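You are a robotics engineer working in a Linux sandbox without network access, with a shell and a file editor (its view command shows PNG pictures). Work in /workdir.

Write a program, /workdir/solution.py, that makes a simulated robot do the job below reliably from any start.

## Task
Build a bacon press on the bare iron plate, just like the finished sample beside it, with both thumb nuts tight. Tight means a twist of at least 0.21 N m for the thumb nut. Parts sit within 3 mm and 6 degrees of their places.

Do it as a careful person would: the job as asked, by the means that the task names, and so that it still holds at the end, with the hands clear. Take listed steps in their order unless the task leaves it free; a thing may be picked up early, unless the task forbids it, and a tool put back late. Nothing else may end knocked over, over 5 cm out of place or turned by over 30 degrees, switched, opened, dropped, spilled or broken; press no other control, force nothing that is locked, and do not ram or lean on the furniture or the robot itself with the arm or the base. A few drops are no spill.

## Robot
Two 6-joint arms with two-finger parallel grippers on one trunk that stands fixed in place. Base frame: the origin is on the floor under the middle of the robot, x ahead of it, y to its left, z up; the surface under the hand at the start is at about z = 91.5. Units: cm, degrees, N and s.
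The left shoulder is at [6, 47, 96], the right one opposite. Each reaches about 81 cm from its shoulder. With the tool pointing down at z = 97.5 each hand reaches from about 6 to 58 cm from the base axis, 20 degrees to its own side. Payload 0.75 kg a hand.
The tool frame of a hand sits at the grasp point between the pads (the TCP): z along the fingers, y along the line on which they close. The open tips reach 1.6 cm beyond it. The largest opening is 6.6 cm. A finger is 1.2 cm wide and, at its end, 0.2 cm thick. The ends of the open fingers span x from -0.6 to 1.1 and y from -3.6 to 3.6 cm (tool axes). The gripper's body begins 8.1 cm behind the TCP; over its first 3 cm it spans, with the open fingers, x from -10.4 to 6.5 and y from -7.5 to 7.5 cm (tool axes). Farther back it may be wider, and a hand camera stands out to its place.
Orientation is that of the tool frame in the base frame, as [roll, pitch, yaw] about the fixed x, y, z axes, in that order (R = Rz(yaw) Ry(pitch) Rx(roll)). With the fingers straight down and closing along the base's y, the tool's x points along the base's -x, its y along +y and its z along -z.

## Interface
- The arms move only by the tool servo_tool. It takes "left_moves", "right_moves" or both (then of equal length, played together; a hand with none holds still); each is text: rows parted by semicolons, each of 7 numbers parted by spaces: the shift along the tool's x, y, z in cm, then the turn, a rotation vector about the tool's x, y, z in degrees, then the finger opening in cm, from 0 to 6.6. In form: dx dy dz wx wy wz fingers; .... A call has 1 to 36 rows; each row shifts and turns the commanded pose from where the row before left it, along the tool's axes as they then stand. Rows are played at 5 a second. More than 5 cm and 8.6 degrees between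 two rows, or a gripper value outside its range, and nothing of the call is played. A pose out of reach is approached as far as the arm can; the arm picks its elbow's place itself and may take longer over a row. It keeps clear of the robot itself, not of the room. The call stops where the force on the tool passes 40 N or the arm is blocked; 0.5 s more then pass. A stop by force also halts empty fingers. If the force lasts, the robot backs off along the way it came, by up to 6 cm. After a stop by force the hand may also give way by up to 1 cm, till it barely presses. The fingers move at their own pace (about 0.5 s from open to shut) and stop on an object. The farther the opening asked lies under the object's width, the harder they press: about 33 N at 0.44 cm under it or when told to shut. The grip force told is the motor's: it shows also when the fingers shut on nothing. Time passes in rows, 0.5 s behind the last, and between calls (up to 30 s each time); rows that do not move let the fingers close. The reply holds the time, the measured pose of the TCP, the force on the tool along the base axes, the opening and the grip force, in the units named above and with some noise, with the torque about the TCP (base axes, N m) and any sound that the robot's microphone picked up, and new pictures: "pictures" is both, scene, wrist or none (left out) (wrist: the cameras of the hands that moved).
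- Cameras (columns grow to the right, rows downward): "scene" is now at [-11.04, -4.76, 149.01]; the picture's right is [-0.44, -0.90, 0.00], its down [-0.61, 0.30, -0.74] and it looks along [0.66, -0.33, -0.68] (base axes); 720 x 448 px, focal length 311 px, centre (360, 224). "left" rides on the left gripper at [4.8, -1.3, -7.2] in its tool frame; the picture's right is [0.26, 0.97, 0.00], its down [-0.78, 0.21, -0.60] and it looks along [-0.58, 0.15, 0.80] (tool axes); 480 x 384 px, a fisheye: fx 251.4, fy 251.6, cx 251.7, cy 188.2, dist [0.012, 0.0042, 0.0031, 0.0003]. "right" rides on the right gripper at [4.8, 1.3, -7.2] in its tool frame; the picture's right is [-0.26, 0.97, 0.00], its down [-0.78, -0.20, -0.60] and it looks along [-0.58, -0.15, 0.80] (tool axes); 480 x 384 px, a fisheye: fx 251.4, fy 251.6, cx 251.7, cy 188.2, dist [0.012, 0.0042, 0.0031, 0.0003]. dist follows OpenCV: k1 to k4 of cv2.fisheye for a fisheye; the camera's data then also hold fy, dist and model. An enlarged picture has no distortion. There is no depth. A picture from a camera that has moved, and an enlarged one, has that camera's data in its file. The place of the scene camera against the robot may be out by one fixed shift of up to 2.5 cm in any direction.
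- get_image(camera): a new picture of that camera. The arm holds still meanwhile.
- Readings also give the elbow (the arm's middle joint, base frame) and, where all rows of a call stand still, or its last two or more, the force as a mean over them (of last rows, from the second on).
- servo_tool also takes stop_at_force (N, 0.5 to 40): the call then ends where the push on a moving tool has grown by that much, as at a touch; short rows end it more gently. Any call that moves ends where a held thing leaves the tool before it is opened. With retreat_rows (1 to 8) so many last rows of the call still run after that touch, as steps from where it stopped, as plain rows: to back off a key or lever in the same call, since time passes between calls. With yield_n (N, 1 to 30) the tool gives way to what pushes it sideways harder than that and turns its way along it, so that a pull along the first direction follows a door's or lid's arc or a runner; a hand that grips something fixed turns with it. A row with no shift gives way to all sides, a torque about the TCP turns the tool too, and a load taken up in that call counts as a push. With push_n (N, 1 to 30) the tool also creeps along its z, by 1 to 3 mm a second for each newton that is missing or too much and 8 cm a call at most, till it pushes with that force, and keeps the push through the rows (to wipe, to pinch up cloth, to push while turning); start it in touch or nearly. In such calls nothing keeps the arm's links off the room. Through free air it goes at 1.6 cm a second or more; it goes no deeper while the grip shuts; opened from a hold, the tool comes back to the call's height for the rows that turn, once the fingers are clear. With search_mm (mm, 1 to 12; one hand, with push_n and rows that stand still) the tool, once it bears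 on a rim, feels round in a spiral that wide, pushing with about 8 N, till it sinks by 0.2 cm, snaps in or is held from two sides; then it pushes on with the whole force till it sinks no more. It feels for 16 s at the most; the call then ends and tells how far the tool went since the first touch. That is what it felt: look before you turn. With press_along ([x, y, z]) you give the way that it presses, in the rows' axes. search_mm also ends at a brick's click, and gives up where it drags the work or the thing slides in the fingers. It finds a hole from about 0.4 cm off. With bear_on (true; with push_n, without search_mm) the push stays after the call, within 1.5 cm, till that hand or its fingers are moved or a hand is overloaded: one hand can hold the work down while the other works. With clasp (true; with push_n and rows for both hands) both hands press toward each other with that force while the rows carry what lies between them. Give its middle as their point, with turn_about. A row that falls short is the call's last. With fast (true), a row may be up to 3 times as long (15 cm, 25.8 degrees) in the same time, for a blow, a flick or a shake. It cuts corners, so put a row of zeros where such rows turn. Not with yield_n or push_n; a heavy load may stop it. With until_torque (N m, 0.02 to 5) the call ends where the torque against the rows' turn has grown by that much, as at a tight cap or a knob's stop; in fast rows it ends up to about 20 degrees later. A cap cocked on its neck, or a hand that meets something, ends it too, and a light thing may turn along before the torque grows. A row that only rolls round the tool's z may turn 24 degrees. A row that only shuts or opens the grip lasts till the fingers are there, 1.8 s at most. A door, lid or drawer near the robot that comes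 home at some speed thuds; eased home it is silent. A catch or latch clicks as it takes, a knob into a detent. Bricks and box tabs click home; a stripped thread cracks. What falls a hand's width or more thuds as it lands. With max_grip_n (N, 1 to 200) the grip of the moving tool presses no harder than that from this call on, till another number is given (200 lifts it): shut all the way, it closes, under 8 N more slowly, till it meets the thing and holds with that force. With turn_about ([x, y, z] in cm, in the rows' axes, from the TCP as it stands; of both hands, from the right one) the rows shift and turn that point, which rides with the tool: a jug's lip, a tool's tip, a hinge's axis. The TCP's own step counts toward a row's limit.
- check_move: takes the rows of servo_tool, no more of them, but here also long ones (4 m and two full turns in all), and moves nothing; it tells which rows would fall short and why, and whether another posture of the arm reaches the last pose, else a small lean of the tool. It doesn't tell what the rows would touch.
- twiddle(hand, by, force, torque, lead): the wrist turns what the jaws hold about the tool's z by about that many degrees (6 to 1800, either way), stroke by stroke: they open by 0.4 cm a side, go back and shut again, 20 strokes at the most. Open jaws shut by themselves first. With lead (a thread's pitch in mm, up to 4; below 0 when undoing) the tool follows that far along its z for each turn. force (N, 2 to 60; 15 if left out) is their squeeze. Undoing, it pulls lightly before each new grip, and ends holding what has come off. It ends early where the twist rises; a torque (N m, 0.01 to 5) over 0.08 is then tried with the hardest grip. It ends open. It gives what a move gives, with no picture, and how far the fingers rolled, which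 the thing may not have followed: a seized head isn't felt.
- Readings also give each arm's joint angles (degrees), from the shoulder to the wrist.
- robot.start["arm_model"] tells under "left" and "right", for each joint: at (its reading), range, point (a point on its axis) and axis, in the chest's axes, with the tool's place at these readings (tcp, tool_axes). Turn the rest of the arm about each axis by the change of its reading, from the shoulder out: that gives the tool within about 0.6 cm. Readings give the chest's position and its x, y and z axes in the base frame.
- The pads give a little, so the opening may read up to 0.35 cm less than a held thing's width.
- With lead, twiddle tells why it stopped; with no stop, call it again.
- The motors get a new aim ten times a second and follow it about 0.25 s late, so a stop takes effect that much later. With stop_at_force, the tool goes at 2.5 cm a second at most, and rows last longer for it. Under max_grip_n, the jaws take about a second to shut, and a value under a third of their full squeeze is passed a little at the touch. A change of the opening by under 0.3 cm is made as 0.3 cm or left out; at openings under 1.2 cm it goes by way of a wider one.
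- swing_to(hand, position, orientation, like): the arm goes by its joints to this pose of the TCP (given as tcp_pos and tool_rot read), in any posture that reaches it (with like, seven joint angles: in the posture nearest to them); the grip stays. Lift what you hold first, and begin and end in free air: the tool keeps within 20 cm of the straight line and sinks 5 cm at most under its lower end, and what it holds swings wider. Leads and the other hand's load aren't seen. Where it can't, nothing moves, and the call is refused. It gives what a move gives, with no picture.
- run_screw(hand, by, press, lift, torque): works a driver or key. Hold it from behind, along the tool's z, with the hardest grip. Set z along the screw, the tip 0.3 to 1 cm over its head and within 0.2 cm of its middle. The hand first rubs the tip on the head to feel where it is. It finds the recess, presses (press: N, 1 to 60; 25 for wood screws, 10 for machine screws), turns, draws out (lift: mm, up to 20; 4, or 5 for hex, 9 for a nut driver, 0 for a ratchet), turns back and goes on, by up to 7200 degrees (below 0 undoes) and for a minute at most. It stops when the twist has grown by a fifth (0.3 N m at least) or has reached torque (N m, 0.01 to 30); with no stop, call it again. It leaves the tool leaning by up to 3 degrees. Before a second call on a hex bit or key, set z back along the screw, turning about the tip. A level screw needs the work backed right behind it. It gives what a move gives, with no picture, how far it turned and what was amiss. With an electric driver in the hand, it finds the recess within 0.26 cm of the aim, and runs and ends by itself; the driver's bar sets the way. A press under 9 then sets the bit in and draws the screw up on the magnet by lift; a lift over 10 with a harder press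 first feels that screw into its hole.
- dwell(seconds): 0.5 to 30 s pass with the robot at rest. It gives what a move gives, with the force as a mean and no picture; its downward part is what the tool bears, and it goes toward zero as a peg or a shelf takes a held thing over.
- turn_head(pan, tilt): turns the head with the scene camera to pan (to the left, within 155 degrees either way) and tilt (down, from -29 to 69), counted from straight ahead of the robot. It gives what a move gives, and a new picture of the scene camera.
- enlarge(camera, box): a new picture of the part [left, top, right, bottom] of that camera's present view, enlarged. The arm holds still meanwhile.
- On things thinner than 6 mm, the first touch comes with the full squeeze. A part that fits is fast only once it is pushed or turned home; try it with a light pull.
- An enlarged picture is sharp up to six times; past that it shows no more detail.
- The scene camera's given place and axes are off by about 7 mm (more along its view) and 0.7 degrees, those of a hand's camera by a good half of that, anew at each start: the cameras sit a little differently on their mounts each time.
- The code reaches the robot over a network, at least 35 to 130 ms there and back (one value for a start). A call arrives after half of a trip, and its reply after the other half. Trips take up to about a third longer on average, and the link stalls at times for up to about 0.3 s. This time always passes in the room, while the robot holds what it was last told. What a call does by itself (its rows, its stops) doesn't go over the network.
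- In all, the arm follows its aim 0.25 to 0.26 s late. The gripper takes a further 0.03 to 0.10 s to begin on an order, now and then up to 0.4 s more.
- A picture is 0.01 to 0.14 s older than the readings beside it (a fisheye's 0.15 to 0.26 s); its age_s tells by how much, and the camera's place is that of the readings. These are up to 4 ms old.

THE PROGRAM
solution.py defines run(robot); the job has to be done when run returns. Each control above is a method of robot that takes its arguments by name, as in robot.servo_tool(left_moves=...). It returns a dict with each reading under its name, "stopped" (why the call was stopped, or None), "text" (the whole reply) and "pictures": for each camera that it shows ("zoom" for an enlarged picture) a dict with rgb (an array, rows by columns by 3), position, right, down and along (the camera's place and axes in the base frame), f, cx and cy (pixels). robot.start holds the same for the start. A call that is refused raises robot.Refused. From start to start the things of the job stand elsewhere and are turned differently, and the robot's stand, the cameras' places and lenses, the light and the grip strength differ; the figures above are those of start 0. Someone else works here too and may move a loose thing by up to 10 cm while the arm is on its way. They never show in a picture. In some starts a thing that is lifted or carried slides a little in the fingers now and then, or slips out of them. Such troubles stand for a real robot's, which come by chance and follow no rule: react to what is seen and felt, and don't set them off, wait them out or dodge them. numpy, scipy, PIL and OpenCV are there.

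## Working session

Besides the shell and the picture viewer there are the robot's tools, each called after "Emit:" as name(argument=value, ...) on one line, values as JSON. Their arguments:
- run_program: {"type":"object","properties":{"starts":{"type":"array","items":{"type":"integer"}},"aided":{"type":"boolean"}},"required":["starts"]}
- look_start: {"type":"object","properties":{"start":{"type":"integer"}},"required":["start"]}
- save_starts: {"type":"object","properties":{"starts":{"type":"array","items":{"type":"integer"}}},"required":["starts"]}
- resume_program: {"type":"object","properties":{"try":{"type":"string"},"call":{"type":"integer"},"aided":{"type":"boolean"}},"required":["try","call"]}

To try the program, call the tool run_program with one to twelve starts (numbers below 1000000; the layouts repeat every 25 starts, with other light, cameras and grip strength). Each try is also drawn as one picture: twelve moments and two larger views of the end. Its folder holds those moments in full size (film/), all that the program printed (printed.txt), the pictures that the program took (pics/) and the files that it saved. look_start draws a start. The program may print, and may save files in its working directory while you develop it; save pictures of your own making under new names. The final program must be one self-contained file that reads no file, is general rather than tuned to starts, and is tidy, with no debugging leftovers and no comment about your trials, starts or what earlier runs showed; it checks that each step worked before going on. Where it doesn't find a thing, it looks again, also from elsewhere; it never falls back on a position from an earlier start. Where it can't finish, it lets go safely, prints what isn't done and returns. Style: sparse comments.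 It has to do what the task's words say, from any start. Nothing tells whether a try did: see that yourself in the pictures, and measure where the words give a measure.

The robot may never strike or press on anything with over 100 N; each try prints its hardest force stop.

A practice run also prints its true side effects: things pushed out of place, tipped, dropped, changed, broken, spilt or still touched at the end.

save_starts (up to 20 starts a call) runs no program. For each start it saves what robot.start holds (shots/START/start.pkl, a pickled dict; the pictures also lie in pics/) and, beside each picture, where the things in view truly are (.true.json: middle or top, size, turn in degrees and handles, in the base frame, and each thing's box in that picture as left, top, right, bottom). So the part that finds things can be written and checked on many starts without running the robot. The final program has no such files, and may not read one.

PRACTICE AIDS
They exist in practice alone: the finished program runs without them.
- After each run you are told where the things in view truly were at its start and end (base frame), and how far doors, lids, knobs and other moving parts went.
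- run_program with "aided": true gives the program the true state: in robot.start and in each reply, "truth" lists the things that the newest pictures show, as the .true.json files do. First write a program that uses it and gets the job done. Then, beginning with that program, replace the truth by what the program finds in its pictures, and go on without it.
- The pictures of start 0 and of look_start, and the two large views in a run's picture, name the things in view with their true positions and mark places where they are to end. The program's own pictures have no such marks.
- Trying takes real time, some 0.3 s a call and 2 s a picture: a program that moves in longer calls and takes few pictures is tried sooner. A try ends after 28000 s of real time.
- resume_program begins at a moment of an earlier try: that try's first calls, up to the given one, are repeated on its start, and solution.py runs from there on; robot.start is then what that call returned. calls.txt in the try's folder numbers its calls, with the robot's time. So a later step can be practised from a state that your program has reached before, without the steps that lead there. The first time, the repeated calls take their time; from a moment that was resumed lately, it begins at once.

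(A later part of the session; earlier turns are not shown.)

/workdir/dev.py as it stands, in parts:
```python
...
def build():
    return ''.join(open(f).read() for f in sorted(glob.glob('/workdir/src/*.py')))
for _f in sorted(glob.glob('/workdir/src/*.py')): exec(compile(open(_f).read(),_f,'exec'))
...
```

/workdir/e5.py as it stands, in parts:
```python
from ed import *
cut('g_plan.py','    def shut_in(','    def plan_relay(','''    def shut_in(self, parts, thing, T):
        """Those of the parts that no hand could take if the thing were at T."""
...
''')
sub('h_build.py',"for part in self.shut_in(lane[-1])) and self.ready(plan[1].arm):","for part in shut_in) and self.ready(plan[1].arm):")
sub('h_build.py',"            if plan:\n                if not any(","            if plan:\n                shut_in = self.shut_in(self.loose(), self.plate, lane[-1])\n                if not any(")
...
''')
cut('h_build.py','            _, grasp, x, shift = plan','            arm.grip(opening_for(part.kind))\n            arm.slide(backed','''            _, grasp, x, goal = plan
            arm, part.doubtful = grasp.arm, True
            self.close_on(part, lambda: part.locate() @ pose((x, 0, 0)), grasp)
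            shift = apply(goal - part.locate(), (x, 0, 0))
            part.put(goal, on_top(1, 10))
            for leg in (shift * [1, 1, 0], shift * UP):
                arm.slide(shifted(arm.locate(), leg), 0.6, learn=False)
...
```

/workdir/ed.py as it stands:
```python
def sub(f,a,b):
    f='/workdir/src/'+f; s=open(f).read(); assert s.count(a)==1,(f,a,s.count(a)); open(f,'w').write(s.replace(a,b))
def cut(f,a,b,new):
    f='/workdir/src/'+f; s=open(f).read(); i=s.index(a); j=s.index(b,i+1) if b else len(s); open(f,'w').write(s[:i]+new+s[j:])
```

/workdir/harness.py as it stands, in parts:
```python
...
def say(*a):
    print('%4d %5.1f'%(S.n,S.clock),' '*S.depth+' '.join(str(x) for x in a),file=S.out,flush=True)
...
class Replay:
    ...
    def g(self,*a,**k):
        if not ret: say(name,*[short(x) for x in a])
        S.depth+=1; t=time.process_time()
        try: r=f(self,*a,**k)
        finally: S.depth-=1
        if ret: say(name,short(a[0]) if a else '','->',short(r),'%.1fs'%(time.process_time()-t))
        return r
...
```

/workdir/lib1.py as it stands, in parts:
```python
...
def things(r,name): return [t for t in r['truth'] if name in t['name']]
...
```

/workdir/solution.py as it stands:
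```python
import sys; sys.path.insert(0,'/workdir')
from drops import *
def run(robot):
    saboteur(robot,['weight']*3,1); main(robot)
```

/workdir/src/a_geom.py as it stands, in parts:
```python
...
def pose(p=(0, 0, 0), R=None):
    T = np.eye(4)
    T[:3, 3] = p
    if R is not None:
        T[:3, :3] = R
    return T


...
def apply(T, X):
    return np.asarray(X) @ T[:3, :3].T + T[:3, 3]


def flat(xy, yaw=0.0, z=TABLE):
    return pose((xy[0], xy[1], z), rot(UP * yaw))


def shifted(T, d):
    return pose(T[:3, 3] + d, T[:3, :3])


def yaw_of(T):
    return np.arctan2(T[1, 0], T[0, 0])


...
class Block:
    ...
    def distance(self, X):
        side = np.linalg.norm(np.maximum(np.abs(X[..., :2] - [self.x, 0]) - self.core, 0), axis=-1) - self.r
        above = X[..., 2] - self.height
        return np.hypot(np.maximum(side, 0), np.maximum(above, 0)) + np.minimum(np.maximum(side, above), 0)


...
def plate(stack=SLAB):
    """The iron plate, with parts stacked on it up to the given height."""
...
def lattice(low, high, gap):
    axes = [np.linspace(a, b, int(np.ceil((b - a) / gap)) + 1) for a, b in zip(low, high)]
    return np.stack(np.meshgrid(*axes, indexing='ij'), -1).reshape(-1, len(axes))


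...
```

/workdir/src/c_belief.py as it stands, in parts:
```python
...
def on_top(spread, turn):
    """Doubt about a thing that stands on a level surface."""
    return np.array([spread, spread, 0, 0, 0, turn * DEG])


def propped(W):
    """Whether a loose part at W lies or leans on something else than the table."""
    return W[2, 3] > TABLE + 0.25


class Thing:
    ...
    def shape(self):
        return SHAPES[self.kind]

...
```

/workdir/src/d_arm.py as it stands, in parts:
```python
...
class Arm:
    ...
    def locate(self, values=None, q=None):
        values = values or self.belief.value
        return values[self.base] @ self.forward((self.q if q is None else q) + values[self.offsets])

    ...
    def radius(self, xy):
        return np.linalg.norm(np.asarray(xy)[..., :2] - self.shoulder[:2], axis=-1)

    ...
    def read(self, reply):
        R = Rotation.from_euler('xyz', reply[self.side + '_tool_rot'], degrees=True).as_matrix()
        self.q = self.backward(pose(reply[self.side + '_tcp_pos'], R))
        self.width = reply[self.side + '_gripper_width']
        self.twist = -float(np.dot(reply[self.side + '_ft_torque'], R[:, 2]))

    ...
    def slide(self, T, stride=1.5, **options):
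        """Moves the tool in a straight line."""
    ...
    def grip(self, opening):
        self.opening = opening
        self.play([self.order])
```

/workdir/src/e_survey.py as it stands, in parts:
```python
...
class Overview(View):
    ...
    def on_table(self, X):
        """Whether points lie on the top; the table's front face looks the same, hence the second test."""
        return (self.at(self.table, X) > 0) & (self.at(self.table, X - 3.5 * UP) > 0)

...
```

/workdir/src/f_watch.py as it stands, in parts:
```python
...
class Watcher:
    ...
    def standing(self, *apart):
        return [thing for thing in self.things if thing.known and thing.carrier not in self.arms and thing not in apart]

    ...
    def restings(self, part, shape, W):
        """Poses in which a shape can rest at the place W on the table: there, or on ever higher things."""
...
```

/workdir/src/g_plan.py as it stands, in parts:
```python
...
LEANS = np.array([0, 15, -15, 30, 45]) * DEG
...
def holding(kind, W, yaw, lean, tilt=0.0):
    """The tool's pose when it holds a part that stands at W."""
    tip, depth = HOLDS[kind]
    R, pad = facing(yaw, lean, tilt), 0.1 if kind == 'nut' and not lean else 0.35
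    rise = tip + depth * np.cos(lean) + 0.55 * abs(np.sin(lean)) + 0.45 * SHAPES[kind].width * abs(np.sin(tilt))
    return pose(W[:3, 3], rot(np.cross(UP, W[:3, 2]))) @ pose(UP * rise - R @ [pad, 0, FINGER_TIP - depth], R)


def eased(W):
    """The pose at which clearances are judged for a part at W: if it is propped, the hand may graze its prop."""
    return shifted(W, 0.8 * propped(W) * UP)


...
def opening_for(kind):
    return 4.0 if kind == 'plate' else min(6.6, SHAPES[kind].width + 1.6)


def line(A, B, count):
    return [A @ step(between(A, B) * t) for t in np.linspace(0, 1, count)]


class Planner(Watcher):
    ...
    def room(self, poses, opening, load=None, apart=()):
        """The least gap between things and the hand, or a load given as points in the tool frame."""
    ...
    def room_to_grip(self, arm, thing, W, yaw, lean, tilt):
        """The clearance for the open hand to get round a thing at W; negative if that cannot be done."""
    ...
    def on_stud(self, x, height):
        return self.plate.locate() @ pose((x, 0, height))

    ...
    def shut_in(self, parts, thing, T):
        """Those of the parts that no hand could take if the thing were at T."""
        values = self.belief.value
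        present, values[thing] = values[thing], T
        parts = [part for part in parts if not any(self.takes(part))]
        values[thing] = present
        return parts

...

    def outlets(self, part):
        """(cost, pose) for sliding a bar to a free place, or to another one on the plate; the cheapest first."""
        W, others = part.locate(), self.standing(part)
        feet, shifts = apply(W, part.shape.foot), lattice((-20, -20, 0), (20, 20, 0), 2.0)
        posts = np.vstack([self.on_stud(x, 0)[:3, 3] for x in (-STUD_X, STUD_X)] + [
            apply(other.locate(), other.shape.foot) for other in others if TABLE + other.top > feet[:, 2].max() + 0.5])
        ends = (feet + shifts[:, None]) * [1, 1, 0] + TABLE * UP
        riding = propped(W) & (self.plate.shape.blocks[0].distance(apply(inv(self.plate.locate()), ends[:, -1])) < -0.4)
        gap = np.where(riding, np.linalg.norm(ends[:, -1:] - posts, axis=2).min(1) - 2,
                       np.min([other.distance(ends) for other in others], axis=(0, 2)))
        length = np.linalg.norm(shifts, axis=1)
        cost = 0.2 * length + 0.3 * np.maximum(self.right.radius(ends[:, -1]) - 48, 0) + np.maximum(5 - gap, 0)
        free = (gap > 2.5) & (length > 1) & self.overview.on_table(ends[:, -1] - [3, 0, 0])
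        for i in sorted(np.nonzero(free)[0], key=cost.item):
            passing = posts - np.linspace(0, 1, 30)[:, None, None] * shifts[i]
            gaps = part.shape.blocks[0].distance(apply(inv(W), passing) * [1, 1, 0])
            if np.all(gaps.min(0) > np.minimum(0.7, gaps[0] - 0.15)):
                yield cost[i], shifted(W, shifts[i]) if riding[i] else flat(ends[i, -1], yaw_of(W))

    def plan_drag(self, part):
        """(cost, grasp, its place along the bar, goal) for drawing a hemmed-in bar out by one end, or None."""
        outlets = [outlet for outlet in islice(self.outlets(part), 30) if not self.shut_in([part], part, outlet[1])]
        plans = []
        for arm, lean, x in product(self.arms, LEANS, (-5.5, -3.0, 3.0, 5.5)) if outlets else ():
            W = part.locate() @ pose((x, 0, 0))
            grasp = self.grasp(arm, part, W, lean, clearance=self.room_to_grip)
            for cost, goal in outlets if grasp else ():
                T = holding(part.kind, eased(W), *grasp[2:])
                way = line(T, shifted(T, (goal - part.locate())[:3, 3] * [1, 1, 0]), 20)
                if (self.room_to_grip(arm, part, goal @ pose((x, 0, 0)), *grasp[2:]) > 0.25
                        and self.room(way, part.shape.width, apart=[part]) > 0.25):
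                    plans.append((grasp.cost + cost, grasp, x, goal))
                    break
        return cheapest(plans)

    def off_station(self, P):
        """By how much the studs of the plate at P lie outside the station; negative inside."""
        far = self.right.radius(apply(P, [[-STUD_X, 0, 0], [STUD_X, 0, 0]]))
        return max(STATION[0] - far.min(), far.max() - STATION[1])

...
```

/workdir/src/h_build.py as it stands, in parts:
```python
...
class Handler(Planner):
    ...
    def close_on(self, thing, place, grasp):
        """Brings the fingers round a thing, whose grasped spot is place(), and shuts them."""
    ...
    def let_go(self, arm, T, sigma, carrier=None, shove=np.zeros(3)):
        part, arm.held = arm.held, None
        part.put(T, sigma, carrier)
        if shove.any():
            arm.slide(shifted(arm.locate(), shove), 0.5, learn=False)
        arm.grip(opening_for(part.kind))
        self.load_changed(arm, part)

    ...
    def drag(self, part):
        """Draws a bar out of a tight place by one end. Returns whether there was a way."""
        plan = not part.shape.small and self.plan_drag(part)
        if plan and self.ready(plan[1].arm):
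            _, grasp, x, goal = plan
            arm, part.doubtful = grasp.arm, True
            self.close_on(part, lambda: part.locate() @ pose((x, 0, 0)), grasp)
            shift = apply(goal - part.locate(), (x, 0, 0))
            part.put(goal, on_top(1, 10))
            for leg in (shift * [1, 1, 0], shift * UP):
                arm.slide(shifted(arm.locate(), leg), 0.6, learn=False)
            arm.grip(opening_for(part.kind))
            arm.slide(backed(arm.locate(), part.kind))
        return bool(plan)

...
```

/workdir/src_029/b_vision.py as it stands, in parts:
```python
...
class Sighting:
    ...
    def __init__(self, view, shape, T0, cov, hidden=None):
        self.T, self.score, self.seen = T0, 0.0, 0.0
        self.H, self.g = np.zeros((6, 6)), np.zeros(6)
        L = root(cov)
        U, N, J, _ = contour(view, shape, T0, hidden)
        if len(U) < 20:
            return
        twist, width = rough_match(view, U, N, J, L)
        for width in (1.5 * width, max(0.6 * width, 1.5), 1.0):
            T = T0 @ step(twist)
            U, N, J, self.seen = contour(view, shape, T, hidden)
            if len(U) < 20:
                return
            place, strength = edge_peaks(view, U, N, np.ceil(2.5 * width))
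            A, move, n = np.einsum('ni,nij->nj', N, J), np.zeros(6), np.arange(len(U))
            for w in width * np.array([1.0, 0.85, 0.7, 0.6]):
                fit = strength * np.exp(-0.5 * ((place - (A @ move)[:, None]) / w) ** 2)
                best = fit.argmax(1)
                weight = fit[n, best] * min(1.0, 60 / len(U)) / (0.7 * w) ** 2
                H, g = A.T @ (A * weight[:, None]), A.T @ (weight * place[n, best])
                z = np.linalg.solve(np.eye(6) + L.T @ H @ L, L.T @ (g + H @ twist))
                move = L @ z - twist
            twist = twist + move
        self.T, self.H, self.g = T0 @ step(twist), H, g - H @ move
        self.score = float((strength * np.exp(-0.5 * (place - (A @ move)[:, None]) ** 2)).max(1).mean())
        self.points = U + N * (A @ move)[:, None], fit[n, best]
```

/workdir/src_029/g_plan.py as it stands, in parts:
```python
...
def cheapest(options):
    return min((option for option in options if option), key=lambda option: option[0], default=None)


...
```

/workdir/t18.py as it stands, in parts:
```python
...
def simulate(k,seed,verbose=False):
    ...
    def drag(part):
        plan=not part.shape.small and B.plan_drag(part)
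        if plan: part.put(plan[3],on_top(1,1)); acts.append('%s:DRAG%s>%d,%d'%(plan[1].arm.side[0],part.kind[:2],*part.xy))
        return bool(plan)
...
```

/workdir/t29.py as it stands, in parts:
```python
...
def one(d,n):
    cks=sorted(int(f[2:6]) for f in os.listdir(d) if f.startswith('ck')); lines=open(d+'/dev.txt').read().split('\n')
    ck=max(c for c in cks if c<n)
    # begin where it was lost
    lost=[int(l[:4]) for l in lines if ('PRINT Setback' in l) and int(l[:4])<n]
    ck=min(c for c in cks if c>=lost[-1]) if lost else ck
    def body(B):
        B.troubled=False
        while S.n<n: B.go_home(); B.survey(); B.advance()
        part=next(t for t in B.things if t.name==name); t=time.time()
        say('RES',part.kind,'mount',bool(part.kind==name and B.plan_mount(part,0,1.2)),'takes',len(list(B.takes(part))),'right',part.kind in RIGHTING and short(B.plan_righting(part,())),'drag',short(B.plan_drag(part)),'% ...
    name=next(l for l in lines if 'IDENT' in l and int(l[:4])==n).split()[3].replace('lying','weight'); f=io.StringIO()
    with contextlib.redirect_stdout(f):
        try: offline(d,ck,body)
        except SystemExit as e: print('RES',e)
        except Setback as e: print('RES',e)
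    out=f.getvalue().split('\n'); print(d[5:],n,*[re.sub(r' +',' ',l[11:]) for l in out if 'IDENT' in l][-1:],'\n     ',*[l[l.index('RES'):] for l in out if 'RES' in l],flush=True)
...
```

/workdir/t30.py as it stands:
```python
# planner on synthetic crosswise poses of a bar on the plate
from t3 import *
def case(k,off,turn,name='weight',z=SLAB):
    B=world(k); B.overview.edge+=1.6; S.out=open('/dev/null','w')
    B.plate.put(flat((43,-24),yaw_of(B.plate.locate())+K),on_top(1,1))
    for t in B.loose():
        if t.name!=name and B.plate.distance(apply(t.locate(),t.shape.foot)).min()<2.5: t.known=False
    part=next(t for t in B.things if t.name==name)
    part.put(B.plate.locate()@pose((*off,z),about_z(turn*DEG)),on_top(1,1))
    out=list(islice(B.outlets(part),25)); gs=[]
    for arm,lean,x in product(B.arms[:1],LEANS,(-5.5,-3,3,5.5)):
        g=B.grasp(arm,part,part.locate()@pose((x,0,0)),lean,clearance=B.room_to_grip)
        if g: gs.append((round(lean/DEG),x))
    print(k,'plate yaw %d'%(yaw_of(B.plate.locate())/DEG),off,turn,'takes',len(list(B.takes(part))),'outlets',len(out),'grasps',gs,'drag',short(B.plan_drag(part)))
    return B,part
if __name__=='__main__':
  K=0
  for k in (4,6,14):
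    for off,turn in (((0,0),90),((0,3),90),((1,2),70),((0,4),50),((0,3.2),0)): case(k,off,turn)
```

```bash
cd /workdir; export OMP_NUM_THREADS=1 OPENBLAS_NUM_THREADS=1; python3 - <<'E'
s=open('t29.py').read()
s=s.replace("    name=next(l","""        if os.environ.get('V'):
            P=inv(B.plate.locate())@part.locate(); say('RES rel',P[:3,3],yaw_of(P)/DEG,'plate',B.plate.xy,yaw_of(B.plate.locate())/DEG)
            o=list(islice(B.outlets(part),30)); say('RES outlets',[(round(c,1),(G-part.locate())[:2,3].round().tolist(),not B.shut_in([part],part,G)) for c,G in o])
            say('RES grasps',[(round(lean/DEG),x,[round(B.room_to_grip(B.right,part,part.locate()@pose((x,0,0)),yaw_of(part.locate())+a,lean,0),1) for a in (0,np.pi)]) for lean in LEANS for x in (-5.5,-3,3,5.5)])
    name=next(l""")
open('t29.py','w').write(s)
E
V=1 python3 t29.py 030_start6:164 030_start14:184 2>&1 | sed 's/np.float64//g' | cut -c1-2260
```

```text
030_start6 164  IDENT weight {'weight': '0.66/0.73', 'lying weight': '0.29/0.85'} true [ 47.9 -24.6 93.3] err [ 0.08 -0.32 0.36] yaw -0.8 tilt 0/2.4 
      RES weight mount False takes 0 right False drag None 1.2s RES rel [ 2.73 -2.3   1.56] -45.442809270325235 plate [ 45.87 -27.81] 93.61807968568262 RES outlets [((3.0), [2.0, 0.0], False), ((8.2), [18.0, -2.0], True), ((8.5), [16.0, -2.0], True), ((9.2), [20.0, -2.0], True), ((9.3), [20.0, 0.0], True), ((9.4), [18.0, 0.0], True), ((10.1), [20.0, 2.0], True), ((10.4), [18.0, 8.0], False), ((10.6), [20.0, 6.0], True), ((10.6), [20.0, 8.0], False), ((10.7), [20.0, 4.0], True), ((10.8), [16.0, 8.0], False), ((11.0), [18.0, 2.0], True), ((11.1), [20.0, 10.0], False), ((11.4), [18.0, 6.0], False)] RES grasps [(0, -5.5, [(-0.2), -1.0]), (0, -3, [(0.7), -1.0]), (0, 3, [(-0.1), -1.0]), (0, 5.5, [(-0.1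), -1.0]), (15, -5.5, [(-0.2), -1.0]), (15, -3, [(-0.2), -1.0]), (15, 3, [(0.3), -1.0]), (15, 5.5, [(-0.4), -1.0]), (-15, -5.5, [(-0.2), (-0.2)]), (-15, -3, [(0.4), (-0.2)]), (-15, 3, [-1.0, -1.0]), (-15, 5.5, [-1.0, -1.0]), (30, -5.5, [(-0.2), -1.0]), (30, -3, [(-0.1), -1.0]), (30, 3, [(-0.7), -1.0]), (30, 5.5, [(-0.4), -1.0]), (45, -5.5, [(-0.1), -1.0]), (45, -3, [-1.0, -1.0]), (45, 3, [-1.0, -1.0]), (45, 5.5, [-1.0, -1.0])]
030_start14 184  IDENT weight {'weight': '0.72/0.67', 'lying weight': '0.45/0.83'} true [ 46.8 -22.3 93.3] err [ 1.45 -0.25 0.06] yaw 0.2 tilt 0/3.5 
      RES weight mount False takes 0 right False drag None 1.8s RES rel [ 1.91 -3.59  1.26] -23.142014552756304 plate [ 44.74 -24.56] 91.33772840184412 RES outlets [((8.3), [18.0, -8.0], True), ((8.9), [4.0, 16.0], False), ((9.2), [20.0, -8.0], True), ((9.3), [20.0, -6.0], True), ((9.3), [18.0, -6.0], True), ((9.3), [20.0, -4.0], True), ((9.4), [8.0, 14.0], False), ((9.4), [6.0, 16.0], False), ((9.5), [10.0, 14.0], False), ((9.9), [20.0, -10.0], False), ((10.0), [10.0, 12.0], True), ((10.1), [8.0, 16.0], False), ((10.1), [20.0, -2.0], True), ((10.1), [18.0, -4.0], True), ((10.8), [10.0, 16.0], False), ((11.0), [18.0, -2.0], False), ((11.0), [20.0, 0.0], True), ((11.4), [12.0, 14.0], True), ((11.5), [12.0, 16.0], True), ((12.1), [20.0, 2.0], False), ((12.2), [14.0, 16.0], False), ((12.2), [18.0, 16.0], False), ((12.5), [14.0, 14.0], False), ((12.5), [16.0, 14.0], False), ((12.5), [16.0, 16.0], False), ((12.7), [18.0, 14.0], False), ((12.8), [20.0, 14.0], False), ((13.0), [20.0, 16.0], False), ((13.6), [20.0, 18.0], False), ((14.1), [20.0, 12.0], False)] RES grasps [(0, -5.5, [(0.3), (0.3)]), (0, -3, [(-0.7), (0.3)]), (0, 3, [(-0.3), (-0.1)]), (0, 5.5, [(0.3), (0.3)]), (15, -5.5, [(0.4), (-0.5)]), (15,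 -3, [(-0.3), (-0.5)]), (15, 3, [(-0.1), -1.0]), (15, 5.5, [(-0.5), -1.0]), (-15, -5.5, [(-0.7), (0.3)]), (-15, -3, [(-0.4), (-0.2)]), (-15, 3, [-1.0, (-0.7)]), (-15, 5.5, [-1.0, (-0.7)]), (30, -5.5, [(0.6), -1.0]), (30, -3, [(-0.4), -1.0]), (30, 3, [(-0.7), -1.0]), (30, 5.5, [(-0.6), -1.0]), (45, -5.5, [(0.9), -1.0]), (45, -3, [(-0.0), -1.0]), (45, 3, [(-0.7), -1.0]), (45, 5.5, [(-0.7), -1.0])]
```

```bash
cd /workdir; cat > e6.py <<'E'
from ed import *
cut('g_plan.py','    def outlets(','    def off_station(','''    def outlets(self, part):
        """(cost, shift) for sliding a bar away from the studs and other things, the cheapest first."""
        W = part.locate()
        others = self.standing(part, self.plate if propped(W) else None)
        feet, shifts = apply(W, part.shape.foot), lattice((-20, -20, 0), (20, 20, 0), 2.0)
        posts = np.vstack([self.on_stud(x, 0)[:3, 3] for x in (-STUD_X, STUD_X)] + [
            apply(other.locate(), other.shape.foot) for other in others if TABLE + other.top > feet[:, 2].max() + 0.5])
        ends = (feet + shifts[:, None]) * [1, 1, 0] + TABLE * UP
        gap = np.min([other.distance(ends) for other in others], axis=(0, 2), initial=9)
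        gap = np.minimum(gap, np.linalg.norm(ends[:, -1:] - posts, axis=2).min(1) - 2.5)
        length = np.linalg.norm(shifts, axis=1)
        cost = 0.2 * length + 0.3 * np.maximum(self.right.radius(ends[:, -1]) - 48, 0) + np.maximum(5 - gap, 0)
        free = (gap > 2.5) & (length > 3) & self.overview.on_table(ends[:, -1] - [3, 0, 0])
        for i in sorted(np.nonzero(free)[0], key=cost.item):
            passing = posts - np.linspace(0, 1, 30)[:, None, None] * shifts[i]
            gaps = part.shape.blocks[0].distance(apply(inv(W), passing) * [1, 1, 0])
            if np.all(gaps.min(0) > np.minimum(0.7, gaps[0] - 0.15)):
                rest = self.restings(part, part.shape, flat(ends[i, -1], yaw_of(W)))[-1]
                yield cost[i] + 5 * len(self.shut_in([part], part, rest)), shifts[i]

    def plan_drag(self, part):
        """(cost, grasp, its place along the bar, shift) for drawing a hemmed-in bar out by one end, or None."""
        outlets, plans = sorted(islice(self.outlets(part), 30), key=lambda outlet: outlet[0]), []
        for arm, lean, x in product(self.arms, LEANS, (-5.5, -3.0, 3.0, 5.5)):
            W = part.locate() @ pose((x, 0, 0))
            grasp = self.grasp(arm, part, W, lean, clearance=self.room_to_grip)
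            for cost, shift in outlets if grasp else ():
                T = holding(part.kind, eased(W), *grasp[2:])
                if (self.room_to_grip(arm, part, shifted(W, shift), *grasp[2:]) > 0.25
                        and self.room(line(T, shifted(T, shift), 20), part.shape.width, apart=[part]) > 0.25):
                    plans.append((grasp.cost + cost, grasp, x, shift))
                    break
        return cheapest(plans)

''')
sub('g_plan.py','and other things, the cheapest first."""','and other things."""')
cut('h_build.py','            _, grasp, x, goal = plan','            arm.grip(opening_for(part.kind))\n            arm.slide(backed','''            _, grasp, x, shift = plan
            arm, part.doubtful = grasp.arm, True
            self.close_on(part, lambda: part.locate() @ pose((x, 0, 0)), grasp)
            part.put(shifted(part.locate(), shift), on_top(1, 10))
            arm.slide(shifted(arm.locate(), shift), 0.6, learn=False)
''')
E
python3 e6.py; sed -i 's/part.put(plan\[3\],on_top(1,1))/part.put(shifted(part.locate(),plan[3]),on_top(1,1))/' t18.py; export OMP_NUM_THREADS=1 OPENBLAS_NUM_THREADS=1;  python3 t30.py | sed 's/grasps.*drag/drag/' | head -5 & python3 t29.py 030_start4:231 030_start6:164 030_start14:184 030_start10:264 030_start13:300 2>&1 | cut -c1-260; wait
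```

```text
030_start4 231  IDENT weight {'weight': '0.64/1.00', 'lying weight': '0.46/0.98'} true [ 40. -27.1 93.3] err [ 0.53 -0.13 0.45] yaw -0.3 tilt 180/0.7 
      RES weight mount False takes 0 right False drag (2.52,(1.26,right,0.73,0.00,-0.00),-5.50,[-6. -2.  0.]) 0.4s
030_start6 164  IDENT weight {'weight': '0.66/0.73', 'lying weight': '0.29/0.85'} true [ 47.9 -24.6 93.3] err [ 0.08 -0.32 0.36] yaw -0.8 tilt 0/2.4 
      RES weight mount False takes 0 right False drag None 1.4s
030_start14 184  IDENT weight {'weight': '0.72/0.67', 'lying weight': '0.45/0.83'} true [ 46.8 -22.3 93.3] err [ 1.45 -0.25 0.06] yaw 0.2 tilt 0/3.5 
      RES weight mount False takes 0 right False drag None 3.0s
030_start10 264  IDENT weight {'weight': '0.73/0.89', 'lying weight': '0.44/0.97'} true [ 48.1 -20. 92.1] err [-0.41 -0.96 0. ] yaw -0.8 tilt 180/0.0 
      RES weight mount False takes 0 right False drag None 0.3s
030_start13 300  IDENT weight {'weight': '0.77/0.91', 'lying weight': '0.32/0.51'} true [ 52.5 -28.1 93.1] err [ 0.22 -0.23 -0.02] yaw -0.9 tilt 157/23.3 
      RES weight mount False takes 0 right False drag None 5.6s
4 plate yaw -89 (0, 0) 90 takes 0 outlets 25 drag (3.04,(1.84,right,0.02,0.26,0.00),-5.50,[-6.  0.  0.])
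4 plate yaw -89 (0, 3) 90 takes 3 outlets 25 drag (3.31,(0.14,right,0.02,0.00,0.00),5.50,[-6.  0.  0.])
4 plate yaw -89 (1, 2) 70 takes 0 outlets 25 drag (3.66,(2.30,right,-0.33,0.00,0.00),5.50,[4. 0. 0.])
4 plate yaw -89 (0, 4) 50 takes 1 outlets 25 drag (3.71,(2.32,right,-0.68,0.00,0.00),5.50,[ 4. -4.  0.])
4 plate yaw -89 (0, 3.2) 0 takes 1 outlets 25 drag None
```

```bash
cd /workdir; export OMP_NUM_THREADS=1 OPENBLAS_NUM_THREADS=1; python3 - <<'E'
s=open('t29.py').read()
i=s.index("            o=list(islice"); j=s.index("    name=next(l")
s=s[:i]+"""            o=sorted(islice(B.outlets(part),30),key=lambda o:o[0])[:8]; say('RES outlets',[(round(c,1),G[:2].round().tolist()) for c,G in o])
            for lean in LEANS:
              for x in (-5.5,-3,3,5.5):
                W=part.locate()@pose((x,0,0)); g=B.grasp(B.right,part,W,lean,clearance=B.room_to_grip)
                if g:
                    T=holding(part.kind,eased(W),*g[2:]); say('RES|',round(lean/DEG),x,round(g.yaw/DEG),[(round(B.room_to_grip(B.right,part,shifted(W,s),*g[2:]),1),round(B.room(line(T,shifted(T,s),20),5.2,apart=[part]),1)) for c,s in o])
"""+s[j:]
open('t29.py','w').write(s)
E
V=1 python3 t29.py 030_start6:164 030_start14:184 2>&1 | sed 's/np.float64//g; s/RES|/\n/g' | cut -c1-460
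```

```text
030_start6 164  IDENT weight {'weight': '0.66/0.73', 'lying weight': '0.29/0.85'} true [ 47.9 -24.6 93.3] err [ 0.08 -0.32 0.36] yaw -0.8 tilt 0/2.4 
      RES weight mount False takes 0 right False drag None 1.2s RES rel [ 2.73 -2.3   1.56] -45.442809270325235 plate [ 45.87 -27.81] 93.61807968568262 RES outlets [((8.2), [18.0, -2.0]), ((8.5), [16.0, -2.0]), ((9.2), [20.0, -2.0]), ((9.3), [20.0, 0.0]), ((9.4), [18.0, 0.0]), ((10.1), [20.0, 2.0]), ((10.6), [20.0, 6.0]), ((10.7), [20.0, 4.0])] 
 0 -3 48 [(-1.0, (-0.3)), (-1.0, (-0.3)), (-1.0, (-0.3)), (-1.0, (-0.2)), (-1.0, (-0.2)), (-1.0, (-0.1)), (-1.0, (-0.1)), (-1.0, (-0.1))] 
 15 3 48 [(-1.0, (-0.5)), (-1.0, (-0.6)), (-1.0, (-0.5)), (-1.0, (-0.4)), (-1.0, (-0.4)), (-1.0, (-0.7)), (-1.0, (-0.8)), (-1.0, (-0.5))] 
 -15 -3 48 [(-1.0, (-0.0)), (-1.0, (-0.3)), (-1.0, (-0.2)), (-1.0, (-0.1)), (-1.0, (-0.1)), (-1.0, (-0.0)), (-1.0, (-0.1)), (-1.0, (-0.1))]
030_start14 184  IDENT weight {'weight': '0.72/0.67', 'lying weight': '0.45/0.83'} true [ 46.8 -22.3 93.3] err [ 1.45 -0.25 0.06] yaw 0.2 tilt 0/3.5 
      RES weight mount False takes 0 right False drag None 2.7s RES rel [ 1.91 -3.59  1.26] -23.142014552756304 plate [ 44.74 -24.56] 91.33772840184412 RES outlets [((2.8), [4.0, 2.0]), ((3.0), [4.0, 4.0]), ((3.1), [4.0, 0.0]), ((4.0), [2.0, 6.0]), ((5.1), [4.0, 10.0]), ((5.1), [6.0, 6.0]), ((5.2), [6.0, 4.0]), ((5.5), [6.0, 2.0])] 
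 0 -5.5 68 [((-0.1), (-0.6)), ((-0.0), (-0.8)), ((0.0), (-0.1)), ((-0.1), (-0.8)), ((0.3), (-0.7)), ((-0.2), (-0.8)), ((0.1), (-0.8)), ((0.2), (-0.8))] 
 0 -3 -112 [((-0.0), (-0.3)), ((-0.2), (-0.2)), ((0.1), (0.1)), ((-0.2), (-0.2)), (-1.0, (-0.2)), ((-0.3), (-0.2)), ((0.0), (-0.2)), ((0.2), (-0.1))] 
 0 5.5 68 [(-1.0, (0.2)), (-1.0, (0.2)), (-1.0, (0.0)), (-1.0, (0.3)), (-1.0, (0.3)), (-1.0, (0.2)), (-1.0, (0.2)), (-1.0, (0.1))] 
 15 -5.5 68 [((-0.1), (-0.4)), ((-0.7), (-0.8)), ((-0.2), (-0.2)), ((-0.7), (-0.8)), ((-0.4), (-0.7)), ((0.0), (-0.7)), ((-0.3), (-0.8)), ((-0.6), (-0.6))] 
 -15 -5.5 -112 [((-0.3), (-0.5)), ((-0.4), (-0.5)), ((-0.3), (-0.3)), ((-0.3), (-0.7)), ((-0.6), (-0.7)), ((-0.4), (-0.8)), ((-0.4), (-0.6)), ((-0.5), (-0.7))] 
 30 -5.5 68 [((-0.3), (-0.5)), ((-0.6), (-0.6)), ((-0.1), (-0.2)), ((-0.8), (-0.8)), ((-0.6), (-0.7)), ((-0.8), (-0.8)), ((-0.3), (-0.9)), ((-0.6), (-0.6))] 
 45 -5.5 68 [((-0.3), (-0.4)), ((-0.9), (-0.9)), ((-0.3), (-0.1)), ((-0.7), (-0.8)), ((-0.6), (-0.7)), ((-0.8), (-0.8)), ((-0.3), (-0.8)), ((-0.7), (-0.7))]
```

```bash
cd /workdir; cat > final.py <<'E'
import glob
s=''.join(open(f).read() for f in sorted(glob.glob('/workdir/src/*.py')))
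a='        self.points = U + N * (A @ move)[:, None], fit[n, best]\n'; assert a in s
open('/workdir/solution.py','w').write(s.replace(a,''))
E
python3 final.py; python3 -m pyflakes solution.py 2>&1 | head; awk 'length>120' solution.py | wc -l; awk 'length>130' solution.py; wc solution.py; python3 -c "import solution"
```

```text
python3.13: No module named pyflakes
21
  1993  12501 100850 solution.py
```

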